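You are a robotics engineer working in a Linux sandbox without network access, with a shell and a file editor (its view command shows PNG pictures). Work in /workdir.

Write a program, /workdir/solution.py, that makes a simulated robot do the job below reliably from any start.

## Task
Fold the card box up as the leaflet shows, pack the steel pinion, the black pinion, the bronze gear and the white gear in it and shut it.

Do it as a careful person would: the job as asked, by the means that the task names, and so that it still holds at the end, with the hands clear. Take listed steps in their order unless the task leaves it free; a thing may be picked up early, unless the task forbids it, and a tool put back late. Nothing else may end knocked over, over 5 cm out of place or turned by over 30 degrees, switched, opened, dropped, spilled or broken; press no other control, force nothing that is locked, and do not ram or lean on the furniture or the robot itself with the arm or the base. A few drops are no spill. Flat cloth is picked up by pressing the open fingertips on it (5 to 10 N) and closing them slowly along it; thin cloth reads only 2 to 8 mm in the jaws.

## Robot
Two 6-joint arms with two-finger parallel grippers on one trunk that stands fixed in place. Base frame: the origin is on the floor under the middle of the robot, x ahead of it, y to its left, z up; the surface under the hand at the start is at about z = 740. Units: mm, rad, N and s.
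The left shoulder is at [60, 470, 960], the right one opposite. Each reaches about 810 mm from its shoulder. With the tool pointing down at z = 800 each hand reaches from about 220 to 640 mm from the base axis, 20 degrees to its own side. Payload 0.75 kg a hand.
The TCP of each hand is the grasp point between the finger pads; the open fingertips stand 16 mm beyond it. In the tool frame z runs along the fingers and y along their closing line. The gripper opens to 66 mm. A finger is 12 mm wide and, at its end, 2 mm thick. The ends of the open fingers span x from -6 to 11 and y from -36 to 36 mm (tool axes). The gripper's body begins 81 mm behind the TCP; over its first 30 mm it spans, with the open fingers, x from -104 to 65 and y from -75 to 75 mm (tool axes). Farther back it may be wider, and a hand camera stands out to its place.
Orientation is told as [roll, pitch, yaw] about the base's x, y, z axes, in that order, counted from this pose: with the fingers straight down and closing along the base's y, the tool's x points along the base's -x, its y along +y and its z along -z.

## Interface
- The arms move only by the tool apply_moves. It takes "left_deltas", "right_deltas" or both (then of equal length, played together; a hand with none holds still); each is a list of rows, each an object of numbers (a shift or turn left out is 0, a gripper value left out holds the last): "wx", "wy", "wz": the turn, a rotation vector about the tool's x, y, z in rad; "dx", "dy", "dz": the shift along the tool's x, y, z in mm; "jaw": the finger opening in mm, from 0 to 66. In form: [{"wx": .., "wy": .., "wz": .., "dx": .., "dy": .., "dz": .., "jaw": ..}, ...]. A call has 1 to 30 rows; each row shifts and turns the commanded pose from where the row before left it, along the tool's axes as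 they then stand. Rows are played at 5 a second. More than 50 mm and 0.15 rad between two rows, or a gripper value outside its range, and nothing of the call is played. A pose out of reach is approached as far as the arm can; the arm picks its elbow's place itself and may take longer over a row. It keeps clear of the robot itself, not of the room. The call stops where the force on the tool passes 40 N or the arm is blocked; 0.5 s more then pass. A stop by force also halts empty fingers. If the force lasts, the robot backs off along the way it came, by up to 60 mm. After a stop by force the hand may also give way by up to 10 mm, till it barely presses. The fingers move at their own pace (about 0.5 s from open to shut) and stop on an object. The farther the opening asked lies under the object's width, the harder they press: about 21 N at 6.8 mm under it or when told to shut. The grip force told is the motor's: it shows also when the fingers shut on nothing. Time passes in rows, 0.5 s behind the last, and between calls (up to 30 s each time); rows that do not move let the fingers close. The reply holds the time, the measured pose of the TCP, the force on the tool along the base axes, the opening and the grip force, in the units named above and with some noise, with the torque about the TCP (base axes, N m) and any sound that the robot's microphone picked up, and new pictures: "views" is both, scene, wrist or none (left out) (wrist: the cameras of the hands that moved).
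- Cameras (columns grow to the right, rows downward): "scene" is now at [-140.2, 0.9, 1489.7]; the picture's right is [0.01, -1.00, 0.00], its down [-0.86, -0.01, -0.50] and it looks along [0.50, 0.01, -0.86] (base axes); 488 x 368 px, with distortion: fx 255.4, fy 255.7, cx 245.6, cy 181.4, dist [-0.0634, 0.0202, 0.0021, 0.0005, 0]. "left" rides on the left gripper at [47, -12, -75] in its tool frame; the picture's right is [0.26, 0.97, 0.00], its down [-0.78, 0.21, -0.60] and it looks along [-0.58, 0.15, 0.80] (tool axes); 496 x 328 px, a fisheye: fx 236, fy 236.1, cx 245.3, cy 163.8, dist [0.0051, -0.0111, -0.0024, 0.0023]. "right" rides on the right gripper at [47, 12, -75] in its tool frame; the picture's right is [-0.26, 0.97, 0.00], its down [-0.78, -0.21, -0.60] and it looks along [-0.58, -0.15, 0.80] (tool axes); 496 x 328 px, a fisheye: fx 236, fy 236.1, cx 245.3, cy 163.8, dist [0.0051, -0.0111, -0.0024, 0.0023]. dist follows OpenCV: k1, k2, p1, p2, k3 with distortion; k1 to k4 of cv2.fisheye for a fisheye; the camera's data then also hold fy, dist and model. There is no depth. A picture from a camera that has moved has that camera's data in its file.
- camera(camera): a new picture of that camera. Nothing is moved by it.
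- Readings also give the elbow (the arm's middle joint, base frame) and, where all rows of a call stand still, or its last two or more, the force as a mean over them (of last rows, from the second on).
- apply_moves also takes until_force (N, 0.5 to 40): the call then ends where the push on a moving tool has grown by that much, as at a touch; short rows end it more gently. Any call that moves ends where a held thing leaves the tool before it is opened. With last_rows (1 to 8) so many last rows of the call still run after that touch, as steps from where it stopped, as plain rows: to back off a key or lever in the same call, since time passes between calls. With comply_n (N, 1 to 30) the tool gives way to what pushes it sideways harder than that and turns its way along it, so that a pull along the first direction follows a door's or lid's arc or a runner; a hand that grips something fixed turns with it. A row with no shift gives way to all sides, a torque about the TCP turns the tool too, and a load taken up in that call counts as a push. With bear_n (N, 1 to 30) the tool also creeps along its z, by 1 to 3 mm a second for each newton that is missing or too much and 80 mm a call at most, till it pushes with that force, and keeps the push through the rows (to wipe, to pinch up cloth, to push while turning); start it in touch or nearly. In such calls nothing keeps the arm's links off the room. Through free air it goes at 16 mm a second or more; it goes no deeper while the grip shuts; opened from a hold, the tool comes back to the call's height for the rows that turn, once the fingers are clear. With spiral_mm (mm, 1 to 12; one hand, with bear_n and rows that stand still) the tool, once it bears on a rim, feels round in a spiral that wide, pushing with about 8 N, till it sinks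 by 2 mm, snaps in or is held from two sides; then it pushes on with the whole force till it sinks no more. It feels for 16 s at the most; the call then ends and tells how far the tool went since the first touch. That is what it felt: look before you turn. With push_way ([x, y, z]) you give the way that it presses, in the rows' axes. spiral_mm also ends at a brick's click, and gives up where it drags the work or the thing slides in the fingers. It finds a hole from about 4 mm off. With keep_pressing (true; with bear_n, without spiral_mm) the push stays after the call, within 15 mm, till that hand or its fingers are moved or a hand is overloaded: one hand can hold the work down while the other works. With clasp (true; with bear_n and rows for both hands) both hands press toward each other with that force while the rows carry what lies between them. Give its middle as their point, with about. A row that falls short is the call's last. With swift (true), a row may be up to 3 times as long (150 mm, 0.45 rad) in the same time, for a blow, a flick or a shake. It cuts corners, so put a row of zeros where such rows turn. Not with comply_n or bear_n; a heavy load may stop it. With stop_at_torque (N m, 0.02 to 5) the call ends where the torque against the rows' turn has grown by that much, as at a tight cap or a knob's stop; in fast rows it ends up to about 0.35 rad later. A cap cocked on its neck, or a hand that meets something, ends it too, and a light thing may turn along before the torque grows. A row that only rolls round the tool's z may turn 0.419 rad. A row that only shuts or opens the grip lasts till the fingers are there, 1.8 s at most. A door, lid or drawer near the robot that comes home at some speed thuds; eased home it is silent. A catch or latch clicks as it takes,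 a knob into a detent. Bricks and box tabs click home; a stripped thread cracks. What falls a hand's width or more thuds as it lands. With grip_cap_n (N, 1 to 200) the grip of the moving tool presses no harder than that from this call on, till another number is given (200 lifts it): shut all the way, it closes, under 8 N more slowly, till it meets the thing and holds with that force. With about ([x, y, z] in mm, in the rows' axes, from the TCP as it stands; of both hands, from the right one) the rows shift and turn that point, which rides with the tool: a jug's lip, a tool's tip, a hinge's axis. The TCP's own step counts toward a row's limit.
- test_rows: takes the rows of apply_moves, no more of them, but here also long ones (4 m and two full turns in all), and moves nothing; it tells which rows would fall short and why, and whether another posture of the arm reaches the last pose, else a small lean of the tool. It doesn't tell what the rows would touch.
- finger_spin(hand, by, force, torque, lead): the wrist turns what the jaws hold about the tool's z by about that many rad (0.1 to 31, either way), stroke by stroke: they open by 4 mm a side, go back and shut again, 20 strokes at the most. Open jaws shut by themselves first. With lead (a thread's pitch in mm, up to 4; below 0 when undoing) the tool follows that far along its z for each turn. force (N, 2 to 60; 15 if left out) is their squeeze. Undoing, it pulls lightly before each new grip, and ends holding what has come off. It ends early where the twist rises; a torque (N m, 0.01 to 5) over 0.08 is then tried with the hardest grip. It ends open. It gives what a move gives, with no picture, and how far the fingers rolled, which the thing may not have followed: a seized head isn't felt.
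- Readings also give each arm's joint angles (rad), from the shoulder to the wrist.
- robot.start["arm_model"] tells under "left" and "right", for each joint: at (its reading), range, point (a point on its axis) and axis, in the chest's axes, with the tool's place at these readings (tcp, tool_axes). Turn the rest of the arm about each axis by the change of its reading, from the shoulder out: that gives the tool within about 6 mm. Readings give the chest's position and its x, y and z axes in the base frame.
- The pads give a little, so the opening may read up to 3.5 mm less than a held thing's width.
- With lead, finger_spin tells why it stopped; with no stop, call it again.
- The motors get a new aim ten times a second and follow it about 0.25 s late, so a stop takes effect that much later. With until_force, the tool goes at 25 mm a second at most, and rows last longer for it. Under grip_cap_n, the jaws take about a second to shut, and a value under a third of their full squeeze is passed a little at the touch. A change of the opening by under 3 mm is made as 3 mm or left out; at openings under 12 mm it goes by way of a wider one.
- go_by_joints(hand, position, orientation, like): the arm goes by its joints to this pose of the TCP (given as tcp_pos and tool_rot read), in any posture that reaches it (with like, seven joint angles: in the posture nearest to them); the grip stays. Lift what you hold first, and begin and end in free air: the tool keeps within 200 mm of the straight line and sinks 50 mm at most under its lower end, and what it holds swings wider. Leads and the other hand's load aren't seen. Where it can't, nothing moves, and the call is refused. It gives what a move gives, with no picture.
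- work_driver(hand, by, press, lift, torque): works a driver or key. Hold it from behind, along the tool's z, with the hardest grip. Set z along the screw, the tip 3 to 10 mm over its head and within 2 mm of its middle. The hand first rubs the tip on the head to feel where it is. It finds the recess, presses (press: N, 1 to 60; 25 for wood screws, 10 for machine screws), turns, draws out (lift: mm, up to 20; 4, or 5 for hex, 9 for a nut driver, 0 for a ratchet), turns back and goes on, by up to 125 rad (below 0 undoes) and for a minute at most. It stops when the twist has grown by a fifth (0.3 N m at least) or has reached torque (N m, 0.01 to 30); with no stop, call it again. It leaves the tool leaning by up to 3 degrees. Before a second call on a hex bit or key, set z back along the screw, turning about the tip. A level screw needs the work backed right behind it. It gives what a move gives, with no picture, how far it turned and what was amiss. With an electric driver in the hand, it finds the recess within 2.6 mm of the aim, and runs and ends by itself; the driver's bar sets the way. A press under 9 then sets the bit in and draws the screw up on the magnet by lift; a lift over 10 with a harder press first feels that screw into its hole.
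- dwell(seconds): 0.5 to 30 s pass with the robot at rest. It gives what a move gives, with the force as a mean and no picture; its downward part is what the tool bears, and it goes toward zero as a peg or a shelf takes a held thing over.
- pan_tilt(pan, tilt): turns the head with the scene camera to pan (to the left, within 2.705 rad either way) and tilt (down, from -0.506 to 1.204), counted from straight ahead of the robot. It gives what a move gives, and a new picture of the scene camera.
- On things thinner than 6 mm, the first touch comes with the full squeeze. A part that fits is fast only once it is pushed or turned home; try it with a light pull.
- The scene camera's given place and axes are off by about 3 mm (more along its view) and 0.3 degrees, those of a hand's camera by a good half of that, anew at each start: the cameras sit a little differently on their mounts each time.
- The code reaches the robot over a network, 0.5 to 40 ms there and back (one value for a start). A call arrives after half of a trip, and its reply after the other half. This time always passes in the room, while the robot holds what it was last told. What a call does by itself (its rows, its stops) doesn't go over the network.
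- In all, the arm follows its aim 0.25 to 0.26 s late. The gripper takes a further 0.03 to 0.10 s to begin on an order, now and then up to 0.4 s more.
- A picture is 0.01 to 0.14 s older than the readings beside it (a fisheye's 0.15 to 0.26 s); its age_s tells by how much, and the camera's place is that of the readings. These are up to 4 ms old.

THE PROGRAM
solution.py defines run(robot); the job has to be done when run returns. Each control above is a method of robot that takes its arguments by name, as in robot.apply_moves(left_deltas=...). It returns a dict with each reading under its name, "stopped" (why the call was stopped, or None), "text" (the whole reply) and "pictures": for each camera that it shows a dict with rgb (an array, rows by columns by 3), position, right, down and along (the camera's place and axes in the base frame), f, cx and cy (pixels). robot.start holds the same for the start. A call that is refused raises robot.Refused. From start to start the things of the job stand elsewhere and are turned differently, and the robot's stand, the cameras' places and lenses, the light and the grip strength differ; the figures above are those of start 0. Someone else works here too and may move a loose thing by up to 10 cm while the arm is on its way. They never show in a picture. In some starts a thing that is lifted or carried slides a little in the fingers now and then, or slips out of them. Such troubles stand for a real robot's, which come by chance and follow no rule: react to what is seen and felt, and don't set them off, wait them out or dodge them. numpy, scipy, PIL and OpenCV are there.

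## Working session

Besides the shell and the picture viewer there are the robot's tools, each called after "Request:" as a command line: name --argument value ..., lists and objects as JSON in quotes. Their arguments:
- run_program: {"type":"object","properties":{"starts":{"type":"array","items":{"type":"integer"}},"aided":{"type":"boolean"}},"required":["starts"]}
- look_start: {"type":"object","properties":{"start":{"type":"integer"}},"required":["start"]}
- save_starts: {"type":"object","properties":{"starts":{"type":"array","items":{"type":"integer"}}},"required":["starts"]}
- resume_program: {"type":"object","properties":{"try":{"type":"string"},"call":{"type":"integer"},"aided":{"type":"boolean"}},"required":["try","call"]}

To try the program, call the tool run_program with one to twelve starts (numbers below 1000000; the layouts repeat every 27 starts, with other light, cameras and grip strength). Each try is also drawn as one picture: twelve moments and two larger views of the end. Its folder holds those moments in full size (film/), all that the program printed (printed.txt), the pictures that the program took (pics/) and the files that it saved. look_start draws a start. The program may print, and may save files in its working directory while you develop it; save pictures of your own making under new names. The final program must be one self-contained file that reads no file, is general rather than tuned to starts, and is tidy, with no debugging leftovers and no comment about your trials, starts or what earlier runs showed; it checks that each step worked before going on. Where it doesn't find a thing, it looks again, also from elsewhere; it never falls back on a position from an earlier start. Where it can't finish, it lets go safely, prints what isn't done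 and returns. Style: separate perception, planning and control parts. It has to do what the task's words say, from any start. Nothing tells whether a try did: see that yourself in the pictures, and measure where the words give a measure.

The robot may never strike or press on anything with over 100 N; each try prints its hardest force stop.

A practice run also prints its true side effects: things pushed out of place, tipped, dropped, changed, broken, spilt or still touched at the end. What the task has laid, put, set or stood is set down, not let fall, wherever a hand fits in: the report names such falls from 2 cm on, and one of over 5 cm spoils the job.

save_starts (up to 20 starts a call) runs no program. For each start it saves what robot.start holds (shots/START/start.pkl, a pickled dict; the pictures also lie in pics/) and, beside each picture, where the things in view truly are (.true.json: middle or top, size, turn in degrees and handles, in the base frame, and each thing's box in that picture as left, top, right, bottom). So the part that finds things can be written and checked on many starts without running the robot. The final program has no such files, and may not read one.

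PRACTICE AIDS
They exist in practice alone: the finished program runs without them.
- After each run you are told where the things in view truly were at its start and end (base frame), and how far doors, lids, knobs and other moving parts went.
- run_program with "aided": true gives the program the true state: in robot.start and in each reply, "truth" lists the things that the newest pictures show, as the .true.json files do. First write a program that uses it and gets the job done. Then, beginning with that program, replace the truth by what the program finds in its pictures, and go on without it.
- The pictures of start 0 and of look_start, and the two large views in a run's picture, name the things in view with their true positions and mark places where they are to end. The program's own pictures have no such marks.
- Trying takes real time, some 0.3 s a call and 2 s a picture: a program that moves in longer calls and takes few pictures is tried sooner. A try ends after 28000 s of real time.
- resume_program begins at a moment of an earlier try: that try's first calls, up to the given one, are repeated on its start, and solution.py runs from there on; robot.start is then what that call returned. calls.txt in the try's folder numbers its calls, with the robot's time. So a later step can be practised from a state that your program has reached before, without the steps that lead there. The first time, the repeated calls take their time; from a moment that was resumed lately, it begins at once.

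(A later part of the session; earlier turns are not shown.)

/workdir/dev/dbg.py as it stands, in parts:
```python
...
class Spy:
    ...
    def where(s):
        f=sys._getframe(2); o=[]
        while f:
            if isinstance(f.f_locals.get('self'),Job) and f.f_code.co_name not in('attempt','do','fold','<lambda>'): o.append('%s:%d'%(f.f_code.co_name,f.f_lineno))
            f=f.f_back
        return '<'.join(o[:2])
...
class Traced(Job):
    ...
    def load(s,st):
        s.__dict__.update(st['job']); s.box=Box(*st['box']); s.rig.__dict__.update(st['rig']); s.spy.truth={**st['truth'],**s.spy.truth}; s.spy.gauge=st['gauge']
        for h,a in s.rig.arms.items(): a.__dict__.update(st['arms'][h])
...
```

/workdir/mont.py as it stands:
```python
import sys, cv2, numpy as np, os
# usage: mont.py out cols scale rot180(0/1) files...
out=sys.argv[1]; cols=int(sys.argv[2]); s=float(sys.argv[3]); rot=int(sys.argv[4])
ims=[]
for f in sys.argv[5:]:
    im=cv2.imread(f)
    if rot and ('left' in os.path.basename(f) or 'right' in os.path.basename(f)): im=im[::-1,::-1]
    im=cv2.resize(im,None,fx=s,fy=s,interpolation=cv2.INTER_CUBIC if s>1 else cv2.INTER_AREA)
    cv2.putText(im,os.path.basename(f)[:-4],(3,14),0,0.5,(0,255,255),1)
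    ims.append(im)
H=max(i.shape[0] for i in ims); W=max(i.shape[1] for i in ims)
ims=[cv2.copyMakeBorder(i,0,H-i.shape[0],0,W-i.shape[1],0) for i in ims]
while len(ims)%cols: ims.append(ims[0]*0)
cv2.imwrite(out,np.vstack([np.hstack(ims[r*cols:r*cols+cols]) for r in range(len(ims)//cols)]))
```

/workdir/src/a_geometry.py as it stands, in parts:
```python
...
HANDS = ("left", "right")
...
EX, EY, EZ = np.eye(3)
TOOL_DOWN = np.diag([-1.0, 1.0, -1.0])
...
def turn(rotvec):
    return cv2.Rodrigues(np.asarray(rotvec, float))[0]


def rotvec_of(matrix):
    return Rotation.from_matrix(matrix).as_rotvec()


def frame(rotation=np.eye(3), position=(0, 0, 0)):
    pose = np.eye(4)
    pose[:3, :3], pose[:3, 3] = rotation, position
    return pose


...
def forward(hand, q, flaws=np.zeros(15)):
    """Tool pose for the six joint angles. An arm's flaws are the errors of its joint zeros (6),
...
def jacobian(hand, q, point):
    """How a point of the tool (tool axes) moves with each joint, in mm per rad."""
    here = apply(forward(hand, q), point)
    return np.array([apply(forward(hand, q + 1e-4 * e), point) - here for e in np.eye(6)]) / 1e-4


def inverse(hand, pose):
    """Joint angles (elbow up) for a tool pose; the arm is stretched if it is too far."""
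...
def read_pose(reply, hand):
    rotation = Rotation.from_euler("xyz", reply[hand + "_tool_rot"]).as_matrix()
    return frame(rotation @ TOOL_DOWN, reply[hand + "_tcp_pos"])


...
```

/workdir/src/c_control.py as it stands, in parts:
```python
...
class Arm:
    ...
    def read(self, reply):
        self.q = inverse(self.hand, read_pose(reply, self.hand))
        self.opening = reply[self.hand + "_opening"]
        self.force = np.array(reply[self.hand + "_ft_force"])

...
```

Request:
run_program --starts '[0,5,11]' --aided true

```text
start 0: the program ran to its end; ended at 202 s after 114 calls; force stops 0; side effects: none; picture: runs/056_start0/film.png
truly, at the start (base frame, mm): card box middle [381.0, 28.0, 741.0], turned 0.0 degrees; steel pinion middle [606.0, 103.0, 749.0], turned -39.0 degrees; card box inside top [381.0, 29.0, 743.0], turned 0.0 degrees; black pinion middle [591.0, 231.0, 749.0], turned 88.0 degrees; bronze gear middle [583.0, 299.0, 749.0], turned -73.0 degrees; white gear middle [583.0, -101.0, 749.0], turned 9.0 degrees; card box front wall middle [380.0, -81.0, 741.0], turned to -0.0 degrees (shut 90.0, open 0.0); card box wall top middle [380.0, -110.0, 741.0], turned to -0.0 degrees (shut 90.0, open 0.0); card box inner wall middle [380.0, -140.0, 741.0], turned to -0.0 degrees (shut 90.0, open 0.0); card box left front ear middle [272.0, -79.0, 741.0], turned to -0.0 degrees (shut 90.0, open 0.0); card box left side middle [273.0, 29.0, 741.0], turned to -0.0 degrees (shut 90.0, open 0.0); card box right front ear middle [488.0, -81.0, 741.0], turned to -0.0 degrees (shut 90.0, open 0.0); card box lid middle [383.0, 239.0, 741.0], turned to 0.0 degrees (shut 90.0, open 0.0); card box back wall middle [382.0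, 136.0, 741.0], turned to -0.0 degrees (shut 90.0, open 0.0); card box right side middle [489.0, 27.0, 741.0], turned to -0.0 degrees (shut 90.0, open 0.0); card box left lid wing middle [285.0, 243.0, 741.0], turned to 0.0 degrees (shut 90.0, open 0.0)
truly, at the end (base frame, mm): card box middle [379.0, 29.0, 742.0], turned -1.0 degrees; steel pinion middle [606.0, 103.0, 749.0], turned -39.0 degrees; card box inside top [379.0, 31.0, 743.0], turned -1.0 degrees; black pinion middle [591.0, 231.0, 749.0], turned 88.0 degrees; bronze gear middle [583.0, 299.0, 749.0], turned -73.0 degrees; white gear middle [583.0, -101.0, 749.0], turned 9.0 degrees; card box lid flap middle [382.0, 339.0, 741.0], turned to 0.0 degrees (shut 90.0, open 0.0); card box lid middle [381.0, 241.0, 741.0], turned to 0.0 degrees (shut 90.0, open 0.0); card box left lid wing middle [284.0, 245.0, 742.0], turned to 0.0 degrees (shut 90.0, open 0.0); card box right lid wing middle [479.0, 243.0, 742.0], turned to 0.1 degrees (shut 90.0, open 0.0); card box inner wall middle [377.0, -138.0, 742.0], turned to -0.0 degrees (shut 90.0, open 0.0); card box back wall middle [380.0, 138.0, 741.0], turned to 0.0 degrees (shut 90.0, open 0.0); card box left back ear middle [272.0, 138.0, 742.0], turned to 0.0 degrees (shut 90.0, open 0.0); card box wall top middle [378.0, -109.0, 742.0], turned to 0.2 degrees (shut 90.0, open 0.0); card box right back ear middle [488.0, 136.0, 742.0], turned to 0.0 degrees (shut 90.0, open 0.0); card box front wall middle [378.0, -79.0, 742.0], turned to -0.0 degrees (shut 90.0, open 0.0)
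truly, parts that move: card box front wall turns from 90 (shut) to 0 (open) degrees: -0 at the start, -0.1 to -0 on the way, -0 at the end; card box wall top turns from 90 (shut) to 0 (open) degrees: -0 at the start, -0 to 0.2 on the way, 0.2 at the end; card box inner wall turns from 90 (shut) to 0 (open) degrees: -0 at the start, -0 to -0 on the way, -0 at the end; card box left front ear turns from 90 (shut) to 0 (open) degrees: -0 at the start, -0 to -0 on the way, -0 at the end; card box left side turns from 90 (shut) to 0 (open) degrees: -0 at the start, -0 to -0 on the way, 0 at the end; card box right front ear turns from 90 (shut) to 0 (open) degrees: -0 at the start, -0 to -0 on the way, 0 at the end; card box lid turns from 90 (shut) to 0 (open) degrees: 0 at the start, 0 to 0.1 on the way, 0 at the end; card box back wall turns from 90 (shut) to 0 (open) degrees: -0 at the start, -0 to -0 on the way, 0 at the end
DONE
calls 114 pics 27 t 202 real 142 {}

start 5: the program ran to its end; ended at 199 s after 114 calls; force stops 0; side effects: none; picture: runs/056_start5/film.png
truly, at the start (base frame, mm): card box middle [311.0, -100.0, 741.0], turned -23.0 degrees; steel pinion middle [533.0, 129.0, 749.0], turned 155.0 degrees; card box inside top [312.0, -99.0, 743.0], turned -23.0 degrees; black pinion middle [576.0, -1.0, 749.0], turned -48.0 degrees; bronze gear middle [578.0, -96.0, 749.0], turned 164.0 degrees; white gear middle [574.0, -184.0, 749.0], turned -124.0 degrees; card box right front ear middle [368.0, -242.0, 741.0], turned to -0.0 degrees (shut 90.0, open 0.0); card box left lid wing middle [306.0, 135.0, 741.0], turned to 0.0 degrees (shut 90.0, open 0.0); card box lid middle [394.0, 94.0, 741.0], turned to 0.0 degrees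 (shut 90.0, open 0.0); card box right side middle [411.0, -143.0, 741.0], turned to -0.0 degrees (shut 90.0, open 0.0); card box front wall middle [269.0, -200.0, 741.0], turned to -0.0 degrees (shut 90.0, open 0.0); card box wall top middle [257.0, -227.0, 741.0], turned to -0.0 degrees (shut 90.0, open 0.0); card box left back ear middle [254.0, 41.0, 741.0], turned to 0.0 degrees (shut 90.0, open 0.0); card box back wall middle [354.0, -1.0, 741.0], turned to -0.0 degrees (shut 90.0, open 0.0); card box inner wall middle [245.0, -255.0, 741.0], turned to -0.0 degrees (shut 90.0, open 0.0); card box lid flap middle [433.0, 184.0, 741.0], turned to 0.0 degrees (shut 90.0, open 0.0)
truly, at the end (base frame, mm): card box middle [314.0, -103.0, 742.0], turned -23.0 degrees; steel pinion middle [533.0, 129.0, 749.0], turned 155.0 degrees; card box inside top [314.0, -101.0, 743.0], turned -23.0 degrees; black pinion middle [576.0, -1.0, 749.0], turned -48.0 degrees; bronze gear middle [578.0, -96.0, 749.0], turned 164.0 degrees; white gear middle [574.0, -184.0, 749.0], turned -124.0 degrees; card box right front ear middle [371.0, -244.0, 742.0], turned to 0.0 degrees (shut 90.0, open 0.0); card box inner wall middle [248.0, -257.0, 742.0], turned to -0.0 degrees (shut 90.0, open 0.0); card box wall top middle [259.0, -230.0, 742.0], turned to 0.1 degrees (shut 90.0, open 0.0); card box front wall middle [271.0, -202.0, 742.0], turned to -0.0 degrees (shut 90.0, open 0.0); card box lid flap middle [436.0, 182.0, 741.0], turned to -0.0 degrees (shut 90.0, open 0.0); card box right side middle [413.0, -145.0, 742.0], turned to 0.0 degrees (shut 90.0, open 0.0); card box left lid wing middle [309.0, 133.0, 742.0], turned to 0.0 degrees (shut 90.0, open 0.0); card box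 lid middle [397.0, 91.0, 741.0], turned to 0.0 degrees (shut 90.0, open 0.0); card box left side middle [214.0, -60.0, 742.0], turned to 0.0 degrees (shut 90.0, open 0.0); card box right back ear middle [455.0, -47.0, 742.0], turned to 0.0 degrees (shut 90.0, open 0.0)
truly, parts that move: card box right front ear turns from 90 (shut) to 0 (open) degrees: -0 at the start, -0 to -0 on the way, 0 at the end; card box left lid wing turns from 90 (shut) to 0 (open) degrees: 0 at the start, 0 to 0 on the way, 0 at the end; card box lid turns from 90 (shut) to 0 (open) degrees: 0 at the start, 0 to 0.1 on the way, 0 at the end; card box right side turns from 90 (shut) to 0 (open) degrees: -0 at the start, -0 to -0 on the way, 0 at the end; card box front wall turns from 90 (shut) to 0 (open) degrees: -0 at the start, -0 to -0 on the way, -0 at the end; card box wall top turns from 90 (shut) to 0 (open) degrees: -0 at the start, -0 to 0.1 on the way, 0.1 at the end; card box left back ear turns from 90 (shut) to 0 (open) degrees: 0 at the start, 0 to 0 on the way, 0 at the end; card box back wall turns from 90 (shut) to 0 (open) degrees: -0 at the start, -0 to -0 on the way, 0 at the end
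DONE
calls 114 pics 27 t 199 real 139 {}

start 11: the program ran to its end; ended at 109 s after 58 calls; force stops 0; side effects: none; picture: runs/056_start11/film.png
truly, at the start (base frame, mm): card box middle [342.0, -103.0, 741.0], turned 9.0 degrees; steel pinion middle [508.0, 215.0, 749.0], turned -77.0 degrees; card box inside top [342.0, -101.0, 743.0], turned 9.0 degrees; black pinion middle [473.0, 148.0, 749.0], turned -107.0 degrees; bronze gear middle [500.0, -1.0, 749.0], turned -25.0 degrees; white gear middle [521.0, -77.0, 749.0], turned 4.0 degrees; card box lid middle [308.0, 105.0, 741.0], turned to 0.0 degrees (shut 90.0, open 0.0); card box lid flap middle [291.0, 202.0, 741.0], turned to 0.0 degrees (shut 90.0, open 0.0); card box right lid wing middle [403.0, 125.0, 741.0], turned to 0.0 degrees (shut 90.0, open 0.0); card box left side middle [235.0, -121.0, 741.0], turned to -0.0 degrees (shut 90.0, open 0.0); card box left lid wing middle [211.0, 93.0, 741.0], turned to 0.0 degrees (shut 90.0, open 0.0); card box back wall middle [324.0, 4.0, 741.0], turned to -0.0 degrees (shut 90.0, open 0.0); card box left back ear middle [218.0, -15.0, 741.0], turned to 0.0 degrees (shut 90.0, open 0.0); card box right back ear middle [431.0, 21.0, 741.0], turned to 0.0 degrees (shut 90.0, open 0.0); card box left front ear middle [253.0, -227.0, 741.0], turned to -0.0 degrees (shut 90.0, open 0.0); card box front wall middle [360.0, -210.0, 741.0], turned to -0.0 degrees (shut 90.0, open 0.0)
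truly, at the end (base frame, mm): card box middle [342.0, -103.0, 741.0], turned 9.0 degrees; steel pinion middle [508.0, 215.0, 749.0], turned -77.0 degrees; card box inside top [342.0, -101.0, 743.0], turned 9.0 degrees; black pinion middle [473.0, 148.0, 749.0], turned -107.0 degrees; bronze gear middle [500.0, -1.0, 749.0], turned -25.0 degrees; white gear middle [521.0, -77.0, 749.0], turned 4.0 degrees; card box inner wall middle [370.0, -268.0, 741.0], turned to -0.0 degrees (shut 90.0, open 0.0); card box wall top middle [365.0, -239.0, 741.0], turned to -0.0 degrees (shut 90.0, open 0.0); card box left front ear middle [253.0, -227.0, 741.0], turned to -0.0 degrees (shut 90.0, open 0.0); card box lid flap middle [291.0, 202.0, 741.0], turned to 0.0 degrees (shut 90.0, open 0.0); card box front wall middle [360.0, -210.0, 741.0], turned to -0.0 degrees (shut 90.0, open 0.0); card box right front ear middle [466.0, -191.0, 741.0], turned to -0.0 degrees (shut 90.0, open 0.0); card box right lid wing middle [403.0, 125.0, 741.0], turned to 0.0 degrees (shut 90.0, open 0.0); card box left side middle [235.0, -121.0, 741.0], turned to -0.0 degrees (shut 90.0, open 0.0)
truly, parts that move: card box lid turns from 90 (shut) to 0 (open) degrees: 0 at the start, 0 to 0 on the way, 0 at the end; card box lid flap turns from 90 (shut) to 0 (open) degrees: 0 at the start, 0 to 0 on the way, 0 at the end; card box right lid wing turns from 90 (shut) to 0 (open) degrees: 0 at the start, 0 to 0 on the way, 0 at the end; card box left side turns from 90 (shut) to 0 (open) degrees: -0 at the start, -0 to -0 on the way, -0 at the end; card box left lid wing turns from 90 (shut) to 0 (open) degrees: 0 at the start, 0 to 0 on the way, 0 at the end; card box back wall turns from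 90 (shut) to 0 (open) degrees: -0 at the start, -0 to -0 on the way, -0 at the end; card box left back ear turns from 90 (shut) to 0 (open) degrees: 0 at the start, 0 to 0 on the way, 0 at the end; card box right back ear turns from 90 (shut) to 0 (open) degrees: 0 at the start, 0 to 0 on the way, 0 at the end
Not done: finding the box the left arm cannot reach [345. -91. 844.]
calls 58 pics 27 t 109 real 87 {}
```

```bash
cd /workdir && for s in 0 5 11; do grep -h "LOOK\|^gear" runs/056_start$s/log.txt | cut -c1-150; grep -h "^#" runs/056_start$s/log.txt | awk '/F\(/' | grep "j0" | sed -n '2~3p' | cut -c1-100; done; python3 - <<'EOF'
import pickle,glob,numpy as np
exec(open('/workdir/src/a_geometry.py').read())
np.set_printoptions(precision=1,suppress=True,linewidth=200)
for st in (0,5,11):
  J=pickle.load(open(f'/workdir/runs/056_start{st}/joints.pkl','rb'))
  for h in HANDS:
    R=[r for r in J if r['hand']==h and r['name']=='apply_moves' and not r['push'].any() and r['n']<50]
    D=np.array([(r['cmd']-r['q'])*1000 for r in R]); L=np.array([r['lead'] for r in R]); 
    print(st,h,'up',np.array([np.median(D[L[:,j]>0.002,j]) for j in range(6)]),'dn',np.array([np.median(D[L[:,j]<-0.002,j]) for j in range(6)]),'sd',(D-L*1000).std(0))
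J=pickle.load(open(f'/workdir/runs/056_start0/joints.pkl','rb'))
for r in J:
    if r['hand']=='left' and r['n']>74: print(r['n'],r['name'][:5],'step',(r['goal']-r['before'])*1000,'cmd-q',(r['cmd']-r['q'])*1000,'moved',(r['q']-r['before'])*1000)
EOF
```

```text
   LOOK (379,25,-0.6) gauge(-15,-30,-6) err(0.0,0.0,0.0) 
gear left 26 [605.3  97.4] scene [-1.1 -0.6] hand [array([1.4, 0.2])]
gear left 12 [584.5 293.7] scene [-2.6  0.3] hand [array([-1.6,  1. ])]
gear left 12 [591.7 225.6] scene [-2.5  1.1] hand [array([-0.8,  1.6])]
gear right 18 [ 580.  -106.3] scene [-1.3  1.4] hand [array([0.8, 2.2])]
#60   L(0,1,4) e(0,1,-2) F(-6,6,9) j0  
#63   L(60,120,4) e(1,0,-2) F(1,-1,10) j0  
#66   R(-1,2,16) e(-2,2,0) F(3,2,3) j0  
#69   R(61,-120,17) e(-1,0,1) F(3,2,3) j0  
#72   R(-63,-546,171) e(-2,2,1) F(10,-1,0) j0  
#75   L(1,108,90) e(0,1,-1) F(9,-8,-4) j0 R(2,-154,90) e(-1,1,-1) F(10,9,-4) j0  
#78   L(-1,106,91) e(0,0,-1) F(-1,0,-6) j0 R(5,-157,91) e(1,1,1) F(11,9,-4) j0  
#81   L(6,101,83) e(3,0,-0) F(-9,8,2) j0 R(9,-154,84) e(2,1,2) F(-10,-8,2) j0  
#84   L(14,102,75) e(2,-2,1) F(-7,7,2) j0 R(-10,-155,104) e(-1,-1,1) F(11,9,-3) j0  
#87   L(179,226,64) e(2,0,-5) F(15,-6,-5) j0 R(192,-268,67) e(1,2,-1) F(-13,-6,1) j0  
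#90   L(177,225,66) e(-1,-1,-4) F(14,-6,-4) j0 R(190,-270,64) e(-2,0,-4) F(-6,-2,3) j0  
#93   L(187,222,65) e(0,-2,-1) F(-14,6,2) j0 R(190,-277,64) e(-3,2,-6) F(1,1,1) j0  
#96  dwell L(183,219,63) e(0,-3,-1) F(-11,6,2) j0 R(197,-268,68) e(0,4,0) F(-10,-5,3) j0  
#99  dwell L(189,235,56) e(3,-4,-2) F(-12,5,2) j0 R(177,-265,84) e(0,3,-1) F(5,3,-5) j0  
#102   L(-57,319,89) e(1,-4,1) F(8,-5,-3) j0 R(-41,-377,96) e(0,1,4) F(9,4,-5) j0  
#105   L(-57,322,90) e(0,-3,-0) F(9,-5,-5) j0 R(-39,-372,90) e(0,3,2) F(-8,-4,1) j0  
#108   L(-48,316,88) e(0,-4,-1) F(-8,3,2) j0 R(-33,-379,92) e(-1,3,2) F(-9,-4,0) j0  
#111   L(-47,320,88) e(0,-4,-0) F(-8,4,0) j0 R(-44,-380,98) e(0,1,3) F(10,3,-2) j0  
#114   L(-46,324,71) e(0,-2,-1) F(2,-1,5) j0 R(-21,-370,84) e(0,1,1) F(-9,-4,1) j0  
   LOOK (316,-98,-23.3) gauge(43,26,2) err(-0.0,0.0,0.0) 
gear left 12 [536.3 132.6] scene [ 0.3 -1.8] hand [array([ 0.5, -3.1])]
gear left 38 [579.9   2.7] scene [ 0.4 -2.3] hand [array([ 6.3, -5.9])]
gear right 12 [ 578.7 -180.3] scene [ 0.7 -1.3] hand [array([ 1. , -0.3])]
gear right 20 [582.3 -92.3] scene [ 1.5 -1.5] hand [array([1.6, 0.3])]
#60   L(-1,1,5) e(0,0,-1) F(-3,6,11) j0 box(312,-102,-23,0) 
#63   L(54,124,5) e(-2,1,-1) F(-4,4,12) j0 box(314,-105,-23,0) 
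#66   R(-4,0,13) e(-1,-3,-3) F(-1,-2,3) j0  
#69   R(55,-120,21) e(-2,-1,5) F(3,3,3) j0  
#72   R(146,-391,170) e(-2,2,-0) F(7,-1,-0) j0  
#75   L(-33,236,91) e(0,-3,-1) F(9,-10,-4) j0 R(64,-2,89) e(-2,0,-2) F(12,9,-4) j0  
#78   L(-35,236,92) e(-1,-2,1) F(-2,1,-6) j0 R(68,-5,89) e(1,1,-1) F(9,7,-4) j0  
#81   L(-30,235,86) e(0,0,4) F(-7,7,2) j0 R(70,2,81) e(1,4,-1) F(-10,-9,1) j0  
#84   L(-24,241,77) e(-1,1,3) F(-8,8,3) j0 R(54,-4,103) e(1,2,0) F(11,10,-2) j0  
#87   L(83,418,65) e(-2,1,-4) F(15,-6,-3) j0 R(281,-39,68) e(-2,0,-0) F(-13,-6,2) j0  
#90   L(85,414,67) e(0,-1,-3) F(15,-6,-4) j0 R(282,-39,67) e(-3,1,-1) F(-2,0,2) j0  
#93   L(93,417,64) e(0,0,-1) F(-14,7,0) j0 R(287,-44,70) e(-3,1,-0) F(4,2,4) j0  
#96  dwell L(91,415,65) e(0,1,1) F(-12,5,1) j0 R(289,-35,68) e(-1,3,0) F(-10,-4,2) j0  
#99  dwell L(89,431,58) e(1,-1,1) F(-11,5,2) j0 R(268,-42,83) e(-2,1,-2) F(14,6,-4) j0  
#102   L(-169,417,92) e(-1,-3,4) F(10,-5,-2) j0 R(107,-226,96) e(-1,1,4) F(9,4,-4) j0  
#105   L(-170,417,94) e(-2,-4,4) F(9,-5,-4) j0 R(107,-219,89) e(0,4,1) F(-8,-4,1) j0  
#108   L(-158,417,90) e(-1,-3,2) F(-9,4,0) j0 R(115,-225,91) e(-2,2,-0) F(-9,-2,-2) j0  
#111   L(-160,422,89) e(-2,-1,1) F(-9,5,0) j0 R(105,-227,99) e(0,4,4) F(10,5,-3) j0  
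#114   L(-159,424,75) e(-1,-1,2) F(2,-2,6) j0 R(121,-210,86) e(-2,3,3) F(-8,-5,2) j0  
   LOOK (343,-99,9.6) gauge(4,37,4) err(0.0,0.0,0.0) 
gear left 12 [506.4 219.8] scene [ 3.2 -1.8] hand [array([ 2.3, -2. ])]
gear left 12 [471.8 152.6] scene [ 0.5 -1.2] hand [array([ 0.7, -0.9])]
gear left 20 [499.8   3.7] scene [ 1.  -1.7] hand [array([ 1.2, -1.8])]
gear right 12 [521.3 -72.1] scene [ 0.3 -1.1] hand [array([-0.1, -1.6])]
0 left up [0.1 9.6 6.5 1.4 3.2 0.6] dn [ -2.6 -22.6  -6.1  -2.4  -5.    0.4] sd [ 3.3  7.2  6.9 10.5  5.5  8.9]
0 right up [ 2.  13.1  4.6  4.2  3.5  0.8] dn [ -1.5 -26.8  -8.3  -2.8  -3.   -0.3] sd [ 4.6  5.   6.3 11.4  4.7 10.6]
5 left up [ 4.8 10.8  0.7  6.3  9.1  1.1] dn [ -2.9 -20.6 -12.2  -0.9  -0.4  -3.3] sd [ 1.5  5.4  6.  10.5  4.2  7.5]
5 right up [ 1.8  7.2  7.   3.   0.9 -4.3] dn [ -3.8 -19.9  -7.1   3.4  -4.1   1.3] sd [ 4.4  8.2  8.3  9.9  7.7 10.1]
11 left up [ 1.8  9.2  4.1  7.1 -4.4 -0.5] dn [ -1.9 -21.9  -5.8  -1.4  -2.7  -1.6] sd [3.1 5.4 8.  9.9 7.  8.7]
11 right up [ 3.   9.2  3.9  0.5  0.4 -2.1] dn [ -2.9 -23.5  -5.   -2.6  -5.    1.6] sd [2.3 6.2 6.8 8.8 6.4 8.5]
75 apply step [-5.7 -6.3  9.6  2.  -2.5 -3.7] cmd-q [  1.6 -33.1  15.   -1.2  -3.    6. ] moved [-10.7  -0.7   5.6   7.3   5.  -13.7]
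76 apply step [ 5.1 -1.1 -4.5 -5.8 -3.7 11.1] cmd-q [  1.6  11.3 -10.   -1.1   2.1   5.9] moved [ 0.1 -0.9 -2.4 -2.3 -1.3  4.2]
77 apply step [  9.7  -9.   17.3  -2.2 -13.6   8.9] cmd-q [  4.2 -34.3  15.2   2.7  -9.7   4.1] moved [  8.6  -2.2  13.1  -1.7 -10.8   7. ]
78 apply step [-0.9 -6.7 -2.4 -1.4  4.   1.6] cmd-q [ -2.4 -28.   -7.6   4.2   4.    2.7] moved [ 0.1 -5.5 -2.8 -4.5  4.5  0.5]
79 dwell step [-1.  -1.3  0.4  3.1 -0.5  1.1] cmd-q [ -2.7 -27.9  -3.5   5.2   2.2   1.4] moved [ 0.2 -0.  -4.1 -1.   1.8  1.3]
80 apply step [ -0.6  -5.8 -11.    1.2  17.3   5.8] cmd-q [ -0.3 -31.2  -5.1  -1.4   2.2   5.7] moved [ -0.7  -2.2 -14.   -1.2  19.6   4.1]
81 apply step [  2.1  32.   -1.3   6.9 -33.4  -4.7] cmd-q [ 4.4  6.4  1.4  7.  -9.9 -2.5] moved [ -0.5  37.2 -10.7   3.9 -30.5  -6.2]
82 apply step [ 17.1 -12.4  -2.2  -0.3  12.8  21. ] cmd-q [  2.8 -31.   -4.4   0.5   2.4   2.6] moved [17.4 -8.9 -5.9 -4.9 14.9 22.4]
83 apply step [-43.3  24.9   0.9   9.7 -18.8 -51.2] cmd-q [-2.2  9.6 -0.1  5.6 -6.7 -4.5] moved [-44.5  26.7  -7.    8.1 -19.1 -50.7]
84 apply step [13.6  8.2  1.8  1.8 -6.  10.7] cmd-q [ 1.9  8.5  0.7  4.7 -7.6  3.5] moved [14.8 11.2 -6.9  1.2 -5.3 11.3]
85 apply step [-297.7  104.3 -174.  -228.1 -134.5 -585.5] cmd-q [ -2.2  -2.7  12.   -9.2 -13.3   1.5] moved [-299.   118.5 -193.9 -222.9 -128.2 -591. ]
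86 dwell step [  1.3 -14.2  20.   -5.2  -6.3   5.5] cmd-q [ -2.1  -4.4  16.2  -8.7 -16.8   0.3] moved [-0.1  1.7 -4.2 -0.5  3.4  1.3]
87 apply step [  2.7 -22.3  40.3  -5.2 -19.6   5.8] cmd-q [  1.6 -47.6  31.1  -9.1 -18.6   5.7] moved [ 0.5 -2.2 20.2 -0.1 -8.   0.3]
88 dwell step [  2.2 -20.1  20.1  -5.1 -11.6   5.5] cmd-q [  1.2 -46.   29.2  -9.  -18.2   5.3] moved [ 0.3 -1.6  1.9 -0.1 -0.3  0.4]
89 apply step [ -0.3  -1.7 -11.2  -4.2   1.4   2.5] cmd-q [-1.4  4.2  0.5 -4.8 -0.4  1.4] moved [ -1.7   5.5 -19.7  -1.5   6.2  -2.3]
90 apply step [  5.  -23.9  36.8  -4.  -16.4   9.2] cmd-q [  2.  -37.9  17.2  -4.5 -12.1   5.2] moved [  6.  -13.5  30.6  -2.3 -11.3   8. ]
91 apply step [ -8.3   2.3 -15.    0.8   3.4  -7.6] cmd-q [  0.7   4.6   0.1 -12.1  -3.8   8. ] moved [-12.5   9.1 -23.1  15.6  11.7 -19.6]
92 dwell step [  4.2  -6.9   8.1 -14.8  -8.3  12. ] cmd-q [  0.9   4.4   0.8 -12.3  -2.3   8.4] moved [-0.2  0.2 -0.7  0.2 -1.5 -0.4]
93 apply step [  8.4  13.7 -14.9 -16.3  -3.9  17.1] cmd-q [  4.1   6.1  -0.3 -15.1  -0.7  13.1] moved [  7.2  19.1 -22.6  -1.3   1.3   7.9]
94 apply step [  4.6 -48.8  80.4 -16.1 -34.4  13.3] cmd-q [  2.3 -39.1  16.9  -6.8 -12.7   8.3] moved [  5.3 -37.2  74.5 -11.  -28.7   9. ]
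95 apply step [  2.4  25.7 -50.5  -6.1  13.4   7.9] cmd-q [-0.8  3.3  5.4 -5.4 -7.9  3.2] moved [  6.1  33.9 -63.9  -3.1  25.8   8.7]
96 dwell step [ -3.8  -8.2  13.4  -3.  -12.4  -0.8] cmd-q [-1.5  2.1  8.3 -5.1 -9.6  2.3] moved [ 0.7  1.1 -2.9 -0.3  1.8  0.9]
97 apply step [-43.7 -66.7  94.3  10.5 -34.7 -48.9] cmd-q [ -0.8 -39.8  16.1  -9.8  -5.8   5.2] moved [-46.4 -54.4  89.2  24.3 -35.8 -58.1]
98 apply step [  6.2  47.4 -51.8 -15.   -1.7  13.4] cmd-q [ 0.5 -0.5  6.9 -8.6 -5.4  5.1] moved [  8.7  59.4 -66.7  -5.5  -3.3  12.4]
99 dwell step [ -2.5 -12.   14.9  -9.4   1.6   1.1] cmd-q [ 0.1 -1.1  8.3 -8.6 -4.2  4.8] moved [ 0.4  0.5 -1.4  0.  -1.2  0.3]
100 apply step [  23.1 -628.   882.9  -20.4   -4.1  448.1] cmd-q [ -1.7 -27.8  10.4  -3.9  10.1   8.1] moved [  27.7 -627.7  883.5  -12.5   -9.7  444. ]
101 dwell step [-4.7 -0.3 -0.6 -7.9  5.6  4.1] cmd-q [ -2.8 -26.7   8.4  -3.9  11.    7. ] moved [ 1.1 -1.1  2.  -0.  -0.9  1.1]
102 apply step [-6.1 -2.   8.5 -7.9 -1.7  2.8] cmd-q [ -3.7 -25.9  11.5  -9.5   2.6   7.4] moved [ -0.   -3.6   8.    5.5 -11.4  -1.4]
103 apply step [ -5.2  14.7 -11.6 -13.4   8.6   5. ] cmd-q [-2.3  2.5 -2.4 -7.6  6.4  7.6] moved [ -0.4  23.6 -17.1  -1.9  -4.8   0.9]
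104 dwell step [ -4.8  -9.    5.6 -11.6  13.4   4.1] cmd-q [-4.2  4.5 -2.  -5.8  6.8  4.4] moved [ 2.  -2.  -0.4 -1.9 -0.4  3.3]
105 apply step [-12.5 -24.1  16.6  -9.7  20.3  -4.9] cmd-q [ -6.7 -27.7  10.6  -6.5  11.4   0.5] moved [ -9.3 -23.8  17.    0.7  13.4  -9.4]
106 apply step [ -1.5  15.6  -9.5 -10.4   0.2   6.2] cmd-q [-2.1  8.2 -6.7 -4.9  5.   7.2] moved [  0.7  19.  -10.9  -1.7 -11.8  -0.5]
107 dwell step [-2.2 -3.3  1.3 -8.8 12.   6.7] cmd-q [-2.2  6.8 -4.  -7.   5.3  8.6] moved [ 0.2  1.3 -2.7  2.2 -0.3 -1.4]
108 apply step [  0.9  11.  -24.2 -10.9  24.8  11.3] cmd-q [-4.3  7.5 -6.3 -4.8  9.1 -6.1] moved [  8.2  15.  -25.9  -2.2  20.2  21.4]
109 apply step [-31.6 -31.4  42.5  -8.7  -8.8 -34.4] cmd-q [ -4.1 -22.5  10.  -11.3  -0.2   4.8] moved [-31.  -36.4  43.6   6.5 -15.6 -43.3]
110 dwell step [ -0.6   5.   -1.  -15.2   6.8   8.8] cmd-q [ -5.6 -21.9   7.9  -4.5   1.9  -4.5] moved [ 1.5 -0.6  2.1 -6.7 -2.2  9.3]
111 apply step [  9.8  32.3 -38.6  -8.5  17.6  11.5] cmd-q [-2.9  8.  -3.9 -5.3  6.7 -0.3] moved [ 15.7  35.9 -42.6   0.7  15.5  15.8]
112 apply step [ 58.8 -24.7 -17.6  -9.2  45.2  60.4] cmd-q [ -2.8 -22.8  -4.1  -7.7   6.    7.1] moved [ 64.6 -29.4 -21.6   2.2  43.7  57.3]
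113 dwell step [ -5.8   4.7   3.9 -11.4   1.5   3.1] cmd-q [ -2.8 -22.   -1.4  -8.9   5.1   7.9] moved [ 0.  -0.9 -2.7  1.2  0.9 -0.8]
114 apply step [-79.4  69.1  40.3 -12.6 -96.8 -69.6] cmd-q [-5.8 11.4  6.  -6.1  5.3 -6.4] moved [ -77.1   69.3   45.3   -2.8 -109.1  -67.3]
```

```bash
cd /workdir && cat > tmp/fr.py <<'EOF'
import pickle,glob,numpy as np,sys
exec(open('/workdir/src/a_geometry.py').read())
from scipy.optimize import least_squares
np.set_printoptions(precision=1,suppress=True,linewidth=200)
sets=[]
for st in (0,5,11):
  J=pickle.load(open(f'/workdir/runs/056_start{st}/joints.pkl','rb'))
  for h in HANDS:
    R=[r for r in J if r['hand']==h and r['name']=='apply_moves' and not r['push'].any()]
    for r in R:
        r['dir']=np.sign(r['lead']); mv=r['q']-r['before']; r['ok']=(mv*r['dir']>0.015)&(np.abs(r['lead'])>0.0029)
        r['tz']=jacobian(h,r['q'],-110*EZ)[:,2]/400; r['A']=forward(h,r['cmd'])
    sets.append((st,h,R))
def nud(v): return frame(turn(v[3:]/1000),v[:3])
def res(x,mode,detail=False):
    P=x[:24].reshape(4,6); out=[]
    for k,(st,h,R) in enumerate(sets):
        A0=read_pose(pickle.load(open(f'/workdir/shots/{st}/start.pkl','rb')),h) if (st,h) not in C else C[st,h]; C[st,h]=A0
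        G=A0@nud(x[24+6*k:30+6*k])@np.linalg.inv(A0)
        for r in R:
            d=(inverse(h,G@r['A'])-r['q'])*1000
            m=P[0]*mode[0]+P[1]*r['dir']+P[2]*r['tz']*mode[1]+P[3]*r['dir']*np.abs(r['tz'])*mode[2]
            out.append(np.where(r['ok'],d-m,np.nan if detail else 0))
    return np.array(out) if detail else np.r_[np.ravel(out),x*0.02]
C={}
for mode in ((1,1,1),(0,1,0)):
    s=least_squares(res,np.zeros(24+6*len(sets)),args=(mode,),loss='soft_l1',f_scale=2,max_nfev=8)
    print(mode); print(s.x[:24].reshape(4,6)); D=res(s.x,mode,True); print('sd',np.nanstd(D,0),'mad',np.nanmedian(np.abs(D),0))
    for k,(st,h,R) in enumerate(sets):
        A0=C[st,h]; T=A0@nud(s.x[24+6*k:30+6*k]); print(st,h,'cmd pos',T[:3,3],'read',A0[:3,3],'rot',rotvec_of(T[:3,:3]@TOOL_DOWN)*1000,'read',rotvec_of(A0[:3,:3]@TOOL_DOWN)*1000)
EOF
time python3 tmp/fr.py
```

```text
(1, 1, 1)
[[ -0.5   2.3  -3.9  -2.1   0.6  -0. ]
 [  2.5   6.4  -1.9   0.3   3.8   2.5]
 [  0.   21.5   2.8  34.8  -0.4  -0. ]
 [ -0.   11.1  13.9  42.4 -33.1  -0. ]]
sd [3.  4.6 7.  3.5 5.5 5. ] mad [1.3 2.8 3.4 1.8 3.9 3.1]
0 left cmd pos [ 365.3  204.8 1056. ] read [ 364.8  205.2 1048.9] rot [-3.3 -9.1 -0.8] read [ 9.  7. -0.]
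0 right cmd pos [ 344.3  -80.7 1019.2] read [ 344.3  -80.1 1009.1] rot [ 7.1 -2.   4.6] read [-9. 11.  3.]
5 left cmd pos [335.3 115.3 999.9] read [335.1 115.  990.3] rot [-7.2 -8.1  1.7] read [ 9.  7. -0.]
5 right cmd pos [ 361.6 -209.9  996.4] read [ 360.7 -211.1  988.8] rot [ 2.4 -4.   2.4] read [-9.  9.  2.]
11 left cmd pos [ 322.1  147.6 1055.5] read [ 322.3  147.  1047.3] rot [-5.8 -6.9 -0. ] read [ 9.  7. -0.]
11 right cmd pos [ 271.7 -100.4 1075.9] read [ 272.2  -99.9 1068.1] rot [ 4.3 -5.5 -0.4] read [-11.   5.   0.]
(0, 1, 0)
[[ 0.   0.   0.   0.   0.   0. ]
 [ 2.6 18.9  7.   2.7  2.9  2.4]
 [-0.  19.4  6.8 26.5 -2.3 -0. ]
 [-0.   0.  -0.   0.  -0.   0. ]]
sd [3.1 5.6 7.  3.5 5.6 5.1] mad [1.3 3.  3.4 2.2 3.8 3.1]
0 left cmd pos [ 364.9  204.8 1055.9] read [ 364.8  205.2 1048.9] rot [-3.8 -8.3 -0.6] read [ 9.  7. -0.]
0 right cmd pos [ 343.9  -80.6 1019. ] read [ 344.3  -80.1 1009.1] rot [ 7.  -0.6  4.4] read [-9. 11.  3.]
5 left cmd pos [334.9 115.2 999.4] read [335.1 115.  990.3] rot [-7.1 -6.8  1.4] read [ 9.  7. -0.]
5 right cmd pos [ 361.1 -210.   996.3] read [ 360.7 -211.1  988.8] rot [ 2.4 -2.5  2. ] read [-9.  9.  2.]
11 left cmd pos [ 321.7  147.6 1055.5] read [ 322.3  147.  1047.3] rot [-5.9 -6.7  0.1] read [ 9.  7. -0.]
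11 right cmd pos [ 271.3 -100.5 1075.7] read [ 272.2  -99.9 1068.1] rot [ 4.2 -4.  -0.7] read [-11.   5.   0.]
real	0m13.253s
user	0m14.602s
sys	0m0.068s
```

```bash
cd /workdir && cat >> tmp/fr.py <<'EOF'
print()
rows=[]
for k,(st,h,R) in enumerate(sets):
    A0=C[st,h]; G=A0@nud(s.x[24+6*k:30+6*k])@np.linalg.inv(A0)
    for r in R:
        r['d']=(inverse(h,G@r['A'])-r['q'])*1000; r['k']=k; rows.append(r)
for j in range(5):
    R=[r for r in rows if r['ok'][j]]; y=np.array([r['d'][j] for r in R])
    def fit(name,f):
        X=np.array([f(r) for r in R]); w=np.linalg.lstsq(X,y,rcond=None)[0]; print(j,name,w,'sd %.1f'%(y-X@w).std(),len(R))
    fit('base',lambda r:[r['dir'][j],r['tz'][j]])
    fit('dirs',lambda r:[r['tz'][j],*r['dir']])
    fit('sets',lambda r:[r['tz'][j],*(r['dir'][j]*np.eye(6)[r['k']])])
    fit('big',lambda r:[r['tz'][j],r['dir'][j],r['dir'][j]*(abs(r['q'][j]-r['before'][j])>0.1),1,r['q'][1],r['q'][2]])
EOF
sed -i 's/for mode in ((1,1,1),(0,1,0))/for mode in ((0,1,0),)/' tmp/fr.py; python3 tmp/fr.py | tail -20
```

```text
0 base [2.8e+00 7.7e+10] sd 3.1 144
0 dirs [ 8.3e+10  2.8e+00 -4.6e-01 -8.4e-01  3.0e-02 -5.6e-01 -6.8e-02] sd 3.0 144
0 sets [6.8e+10 2.0e+00 2.5e+00 3.9e+00 2.1e+00 3.1e+00 4.0e+00] sd 3.0 144
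0 big [ 1.3e+11  1.9e+00  9.1e-01 -9.8e+00  7.0e+00  4.0e+00] sd 2.9 144
1 base [18.4 19.2] sd 5.6 157
1 dirs [19.5 -0.8 18.6 -0.6  0.1  0.9 -1.2] sd 5.3 157
1 sets [19.3 17.8 18.1 19.9 17.6 18.5 18.9] sd 5.5 157
1 big [  6.7  19.6  -0.9   6.1 -22.2  -6. ] sd 5.2 157
2 base [6.9 6.3] sd 7.0 164
2 dirs [ 5.9  0.5 -2.   5.4  0.2 -1.3  0.4] sd 6.7 164
2 sets [6.3 7.7 7.2 6.9 5.9 5.  8.6] sd 6.9 164
2 big [ 5.8  7.4 -1.1  0.3 -0.7 -0.1] sd 7.0 164
3 base [ 2.8 18.8] sd 3.5 96
3 dirs [32.7  0.3  1.3  1.   1.9 -0.8  1. ] sd 3.2 96
3 sets [18.5  2.6  3.6  3.7  1.3  2.9  2.9] sd 3.4 96
3 big [ 7.3  1.4  2.4  1.1  0.1 -0.7] sd 3.4 96
4 base [2.9 7.3] sd 5.5 132
4 dirs [ 6.6 -1.1  0.4  0.8 -0.4  3.5 -0. ] sd 5.4 132
4 sets [5.9 5.3 3.2 2.6 1.3 0.5 2.6] sd 5.3 132
4 big [14.4  3.7 -1.8  8.8 -4.6 -4. ] sd 5.5 132
```

```bash
cd /workdir && cat > tmp/fr2.py <<'EOF'
exec(open('/workdir/tmp/fr.py').read().split("def nud")[0])
starts={(st,h):read_pose(pickle.load(open(f'/workdir/shots/{st}/start.pkl','rb')),h) for st,h,_ in sets}
for st,h,R in sets:
    for r in R: r['Jt']=jacobian(h,r['q'],16*EZ); r['all']=r['ok'][:3].all()
def res(x,detail=False):
    sag,f,s0=x[:6]/1000,x[6:12]/1000,x[12:18]/1000; out=[]; JJ=[]
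    for st,h,R in sets:
        A0=starts[st,h]; q0=inverse(h,A0); G=forward(h,q0+s0*jacobian(h,q0,-110*EZ)[:,2]/400)@np.linalg.inv(A0)
        for r in R:
            if r['all']:
                d=inverse(h,G@r['A'])-r['q']-sag*r['tz']-f*r['dir']; out.append(np.r_[d@r['Jt'],d*r['ok']*200]); JJ.append((st,h,r['n']))
    return (np.array(out),JJ) if detail else np.r_[np.ravel(out),x*0.02,(x[12:18]-x[:6])*0.3]
s=least_squares(res,np.zeros(18),loss='soft_l1',f_scale=2,max_nfev=10); print(s.x.reshape(3,6)); D,JJ=res(s.x,True); print('tip sd',D[:,:3].std(0),'mean',D[:,:3].mean(0),len(D)); print(np.corrcoef(D[:,3:].T))
old=np.array([(r['q']-r['goal'])@r['Jt'] for st,h,R in sets for r in R if r['all']]); print('old',old.std(0),old.mean(0))
for d,j in list(zip(D,JJ))[:22]: print(j,d[:3],d[3:]*5)
EOF
python3 tmp/fr2.py
```

```text
[[ 0.  17.8  5.7 31.9  9.9 -0. ]
 [ 2.6 19.   7.6  1.7  3.3  2.8]
 [ 0.  13.3  5.5 31.8 10.  -0. ]]
tip sd [1.1 1.2 1.5] mean [-0.  -0.3 -0.1] 113
[[ 1.   0.1 -0.2  0.1 -0.1  0.6]
 [ 0.1  1.  -0.7 -0.1  0.4  0.2]
 [-0.2 -0.7  1.   0.2 -0.7 -0.3]
 [ 0.1 -0.1  0.2  1.  -0.2 -0.4]
 [-0.1  0.4 -0.7 -0.2  1.   0.1]
 [ 0.6  0.2 -0.3 -0.4  0.1  1. ]]
old [1.3 1.8 2.1] [-0.1  0.3  0.1]
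(0, 'left', 4) [ 1.3 -0.1  1.9] [-2.1  0.3 -7.2  0.3  5.2  3.4]
(0, 'left', 6) [ 0.4 -0.1  0.2] [-0.7  0.1 -0.7  1.  -0.  -0.6]
(0, 'left', 10) [-0.  -0.2 -0.2] [ 0.2 -2.4  4.9 -0.5 -7.1  4.1]
(0, 'left', 12) [0.5 0.9 0.6] [-4.4  0.8 -2.4  2.1  4.6 -2.5]
(0, 'left', 16) [ 0.3 -0.2  0.1] [ 0.7 -0.  -0.6 -2.4 -1.3 -0.2]
(0, 'left', 18) [ 0.3 -1.   2. ] [ 0.1 -3.5  0.5  4.3 -2.6 -1.6]
(0, 'left', 20) [ 0.   0.3 -0.4] [ 0.1 -3.4  7.3 -1.3 -6.7 -0.7]
(0, 'left', 22) [ 0.6  0.3 -0.1] [-1.5  2.2 -4.1 -6.1  0.   5.6]
(0, 'left', 49) [ 0.9  1.8 -0.6] [-2.5 -2.1  6.7 -2.  -0.   0. ]
(0, 'left', 51) [ 1.9 -1.8  3.7] [ 3.9 -1.9 -9.4 -0.   5.3  0. ]
(0, 'left', 53) [-0.5  0.1  0.1] [ 0.3 -3.9  7.2  0.  -5.6 -0. ]
(0, 'left', 55) [-0.8  2.7 -0.9] [-7.1  6.6 -3.  -0.   4.4 -5.6]
(0, 'left', 62) [-1.4  0.3 -2. ] [  1.1  -1.   10.3   3.1 -11.   -6.6]
(0, 'left', 65) [-2.   1.6 -2.1] [ -7.2   5.6   2.4  -0.9   2.4 -10.3]
(0, 'left', 73) [-0.7 -0.4  0.4] [ 0.9 -1.4  1.4  2.4 -0.   4.4]
(0, 'left', 85) [-2.8  1.   0.8] [  0.5 -10.9  17.6  -0.5  -7.4   1. ]
(0, 'left', 97) [-1.  -0.   3.5] [  1.7 -10.5   6.9  -3.6  -0.2   3.9]
(0, 'left', 100) [-0.8  1.5  1.8] [-4.8 -8.   2.3  0.   0.  -0.6]
(0, 'left', 109) [-0.5  1.5  0.3] [-2.  -2.7  1.9 -0.   2.7  1. ]
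(0, 'left', 111) [-0.   1.8  2.4] [ -5.9 -10.1   3.2   0.    3.3  -9.1]
(0, 'left', 112) [-0.3  2.8  0.1] [-6.  -2.9  3.3 -0.   2.4 -0.4]
(0, 'left', 114) [0.5 0.6 2.5] [ -3.2  -6.7  -2.5   0.    8.7 -10.3]
```

```bash
cd /workdir
ls runs/055_start0/pics/*_{left,right}.png | tail -42 | head -14 | xargs -n1 basename | tr '\n' ' '; grep -n camera runs/055_start0/calls.txt | awk '$1>400' | head -0
```

```text
252_left.png 269_right.png 274_right.png 279_right.png 284_right.png 289_right.png 301_right.png 312_right.png 321_right.png 334_right.png 354_left.png 368_left.png 381_left.png 447_left.png 
```

```bash
cd /workdir && ls runs/055_start0/pics/*.png | xargs -n1 basename | awk -F_ '$1>440 && $1<625' | tr '\n' ' '; cd runs/055_start0/pics; python3 /workdir/mont.py /workdir/tmp/m.png 2 1.4 0 $(ls *_left.png *_right.png | sort | awk -F_ '$1>440' | sed -n '2,5p')
```

```text
445_scene.png 447_left.png 457_scene.png 466_scene.png 497_scene.png 499_right.png 509_scene.png 540_scene.png 542_right.png 552_scene.png 568_scene.png 570_left.png 592_scene.png 594_left.png 604_scene.png 606_left.png 609_scene.png 611_left.png 614_scene.png 616_left.png 619_scene.png 621_left.png 624_scene.png 
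```

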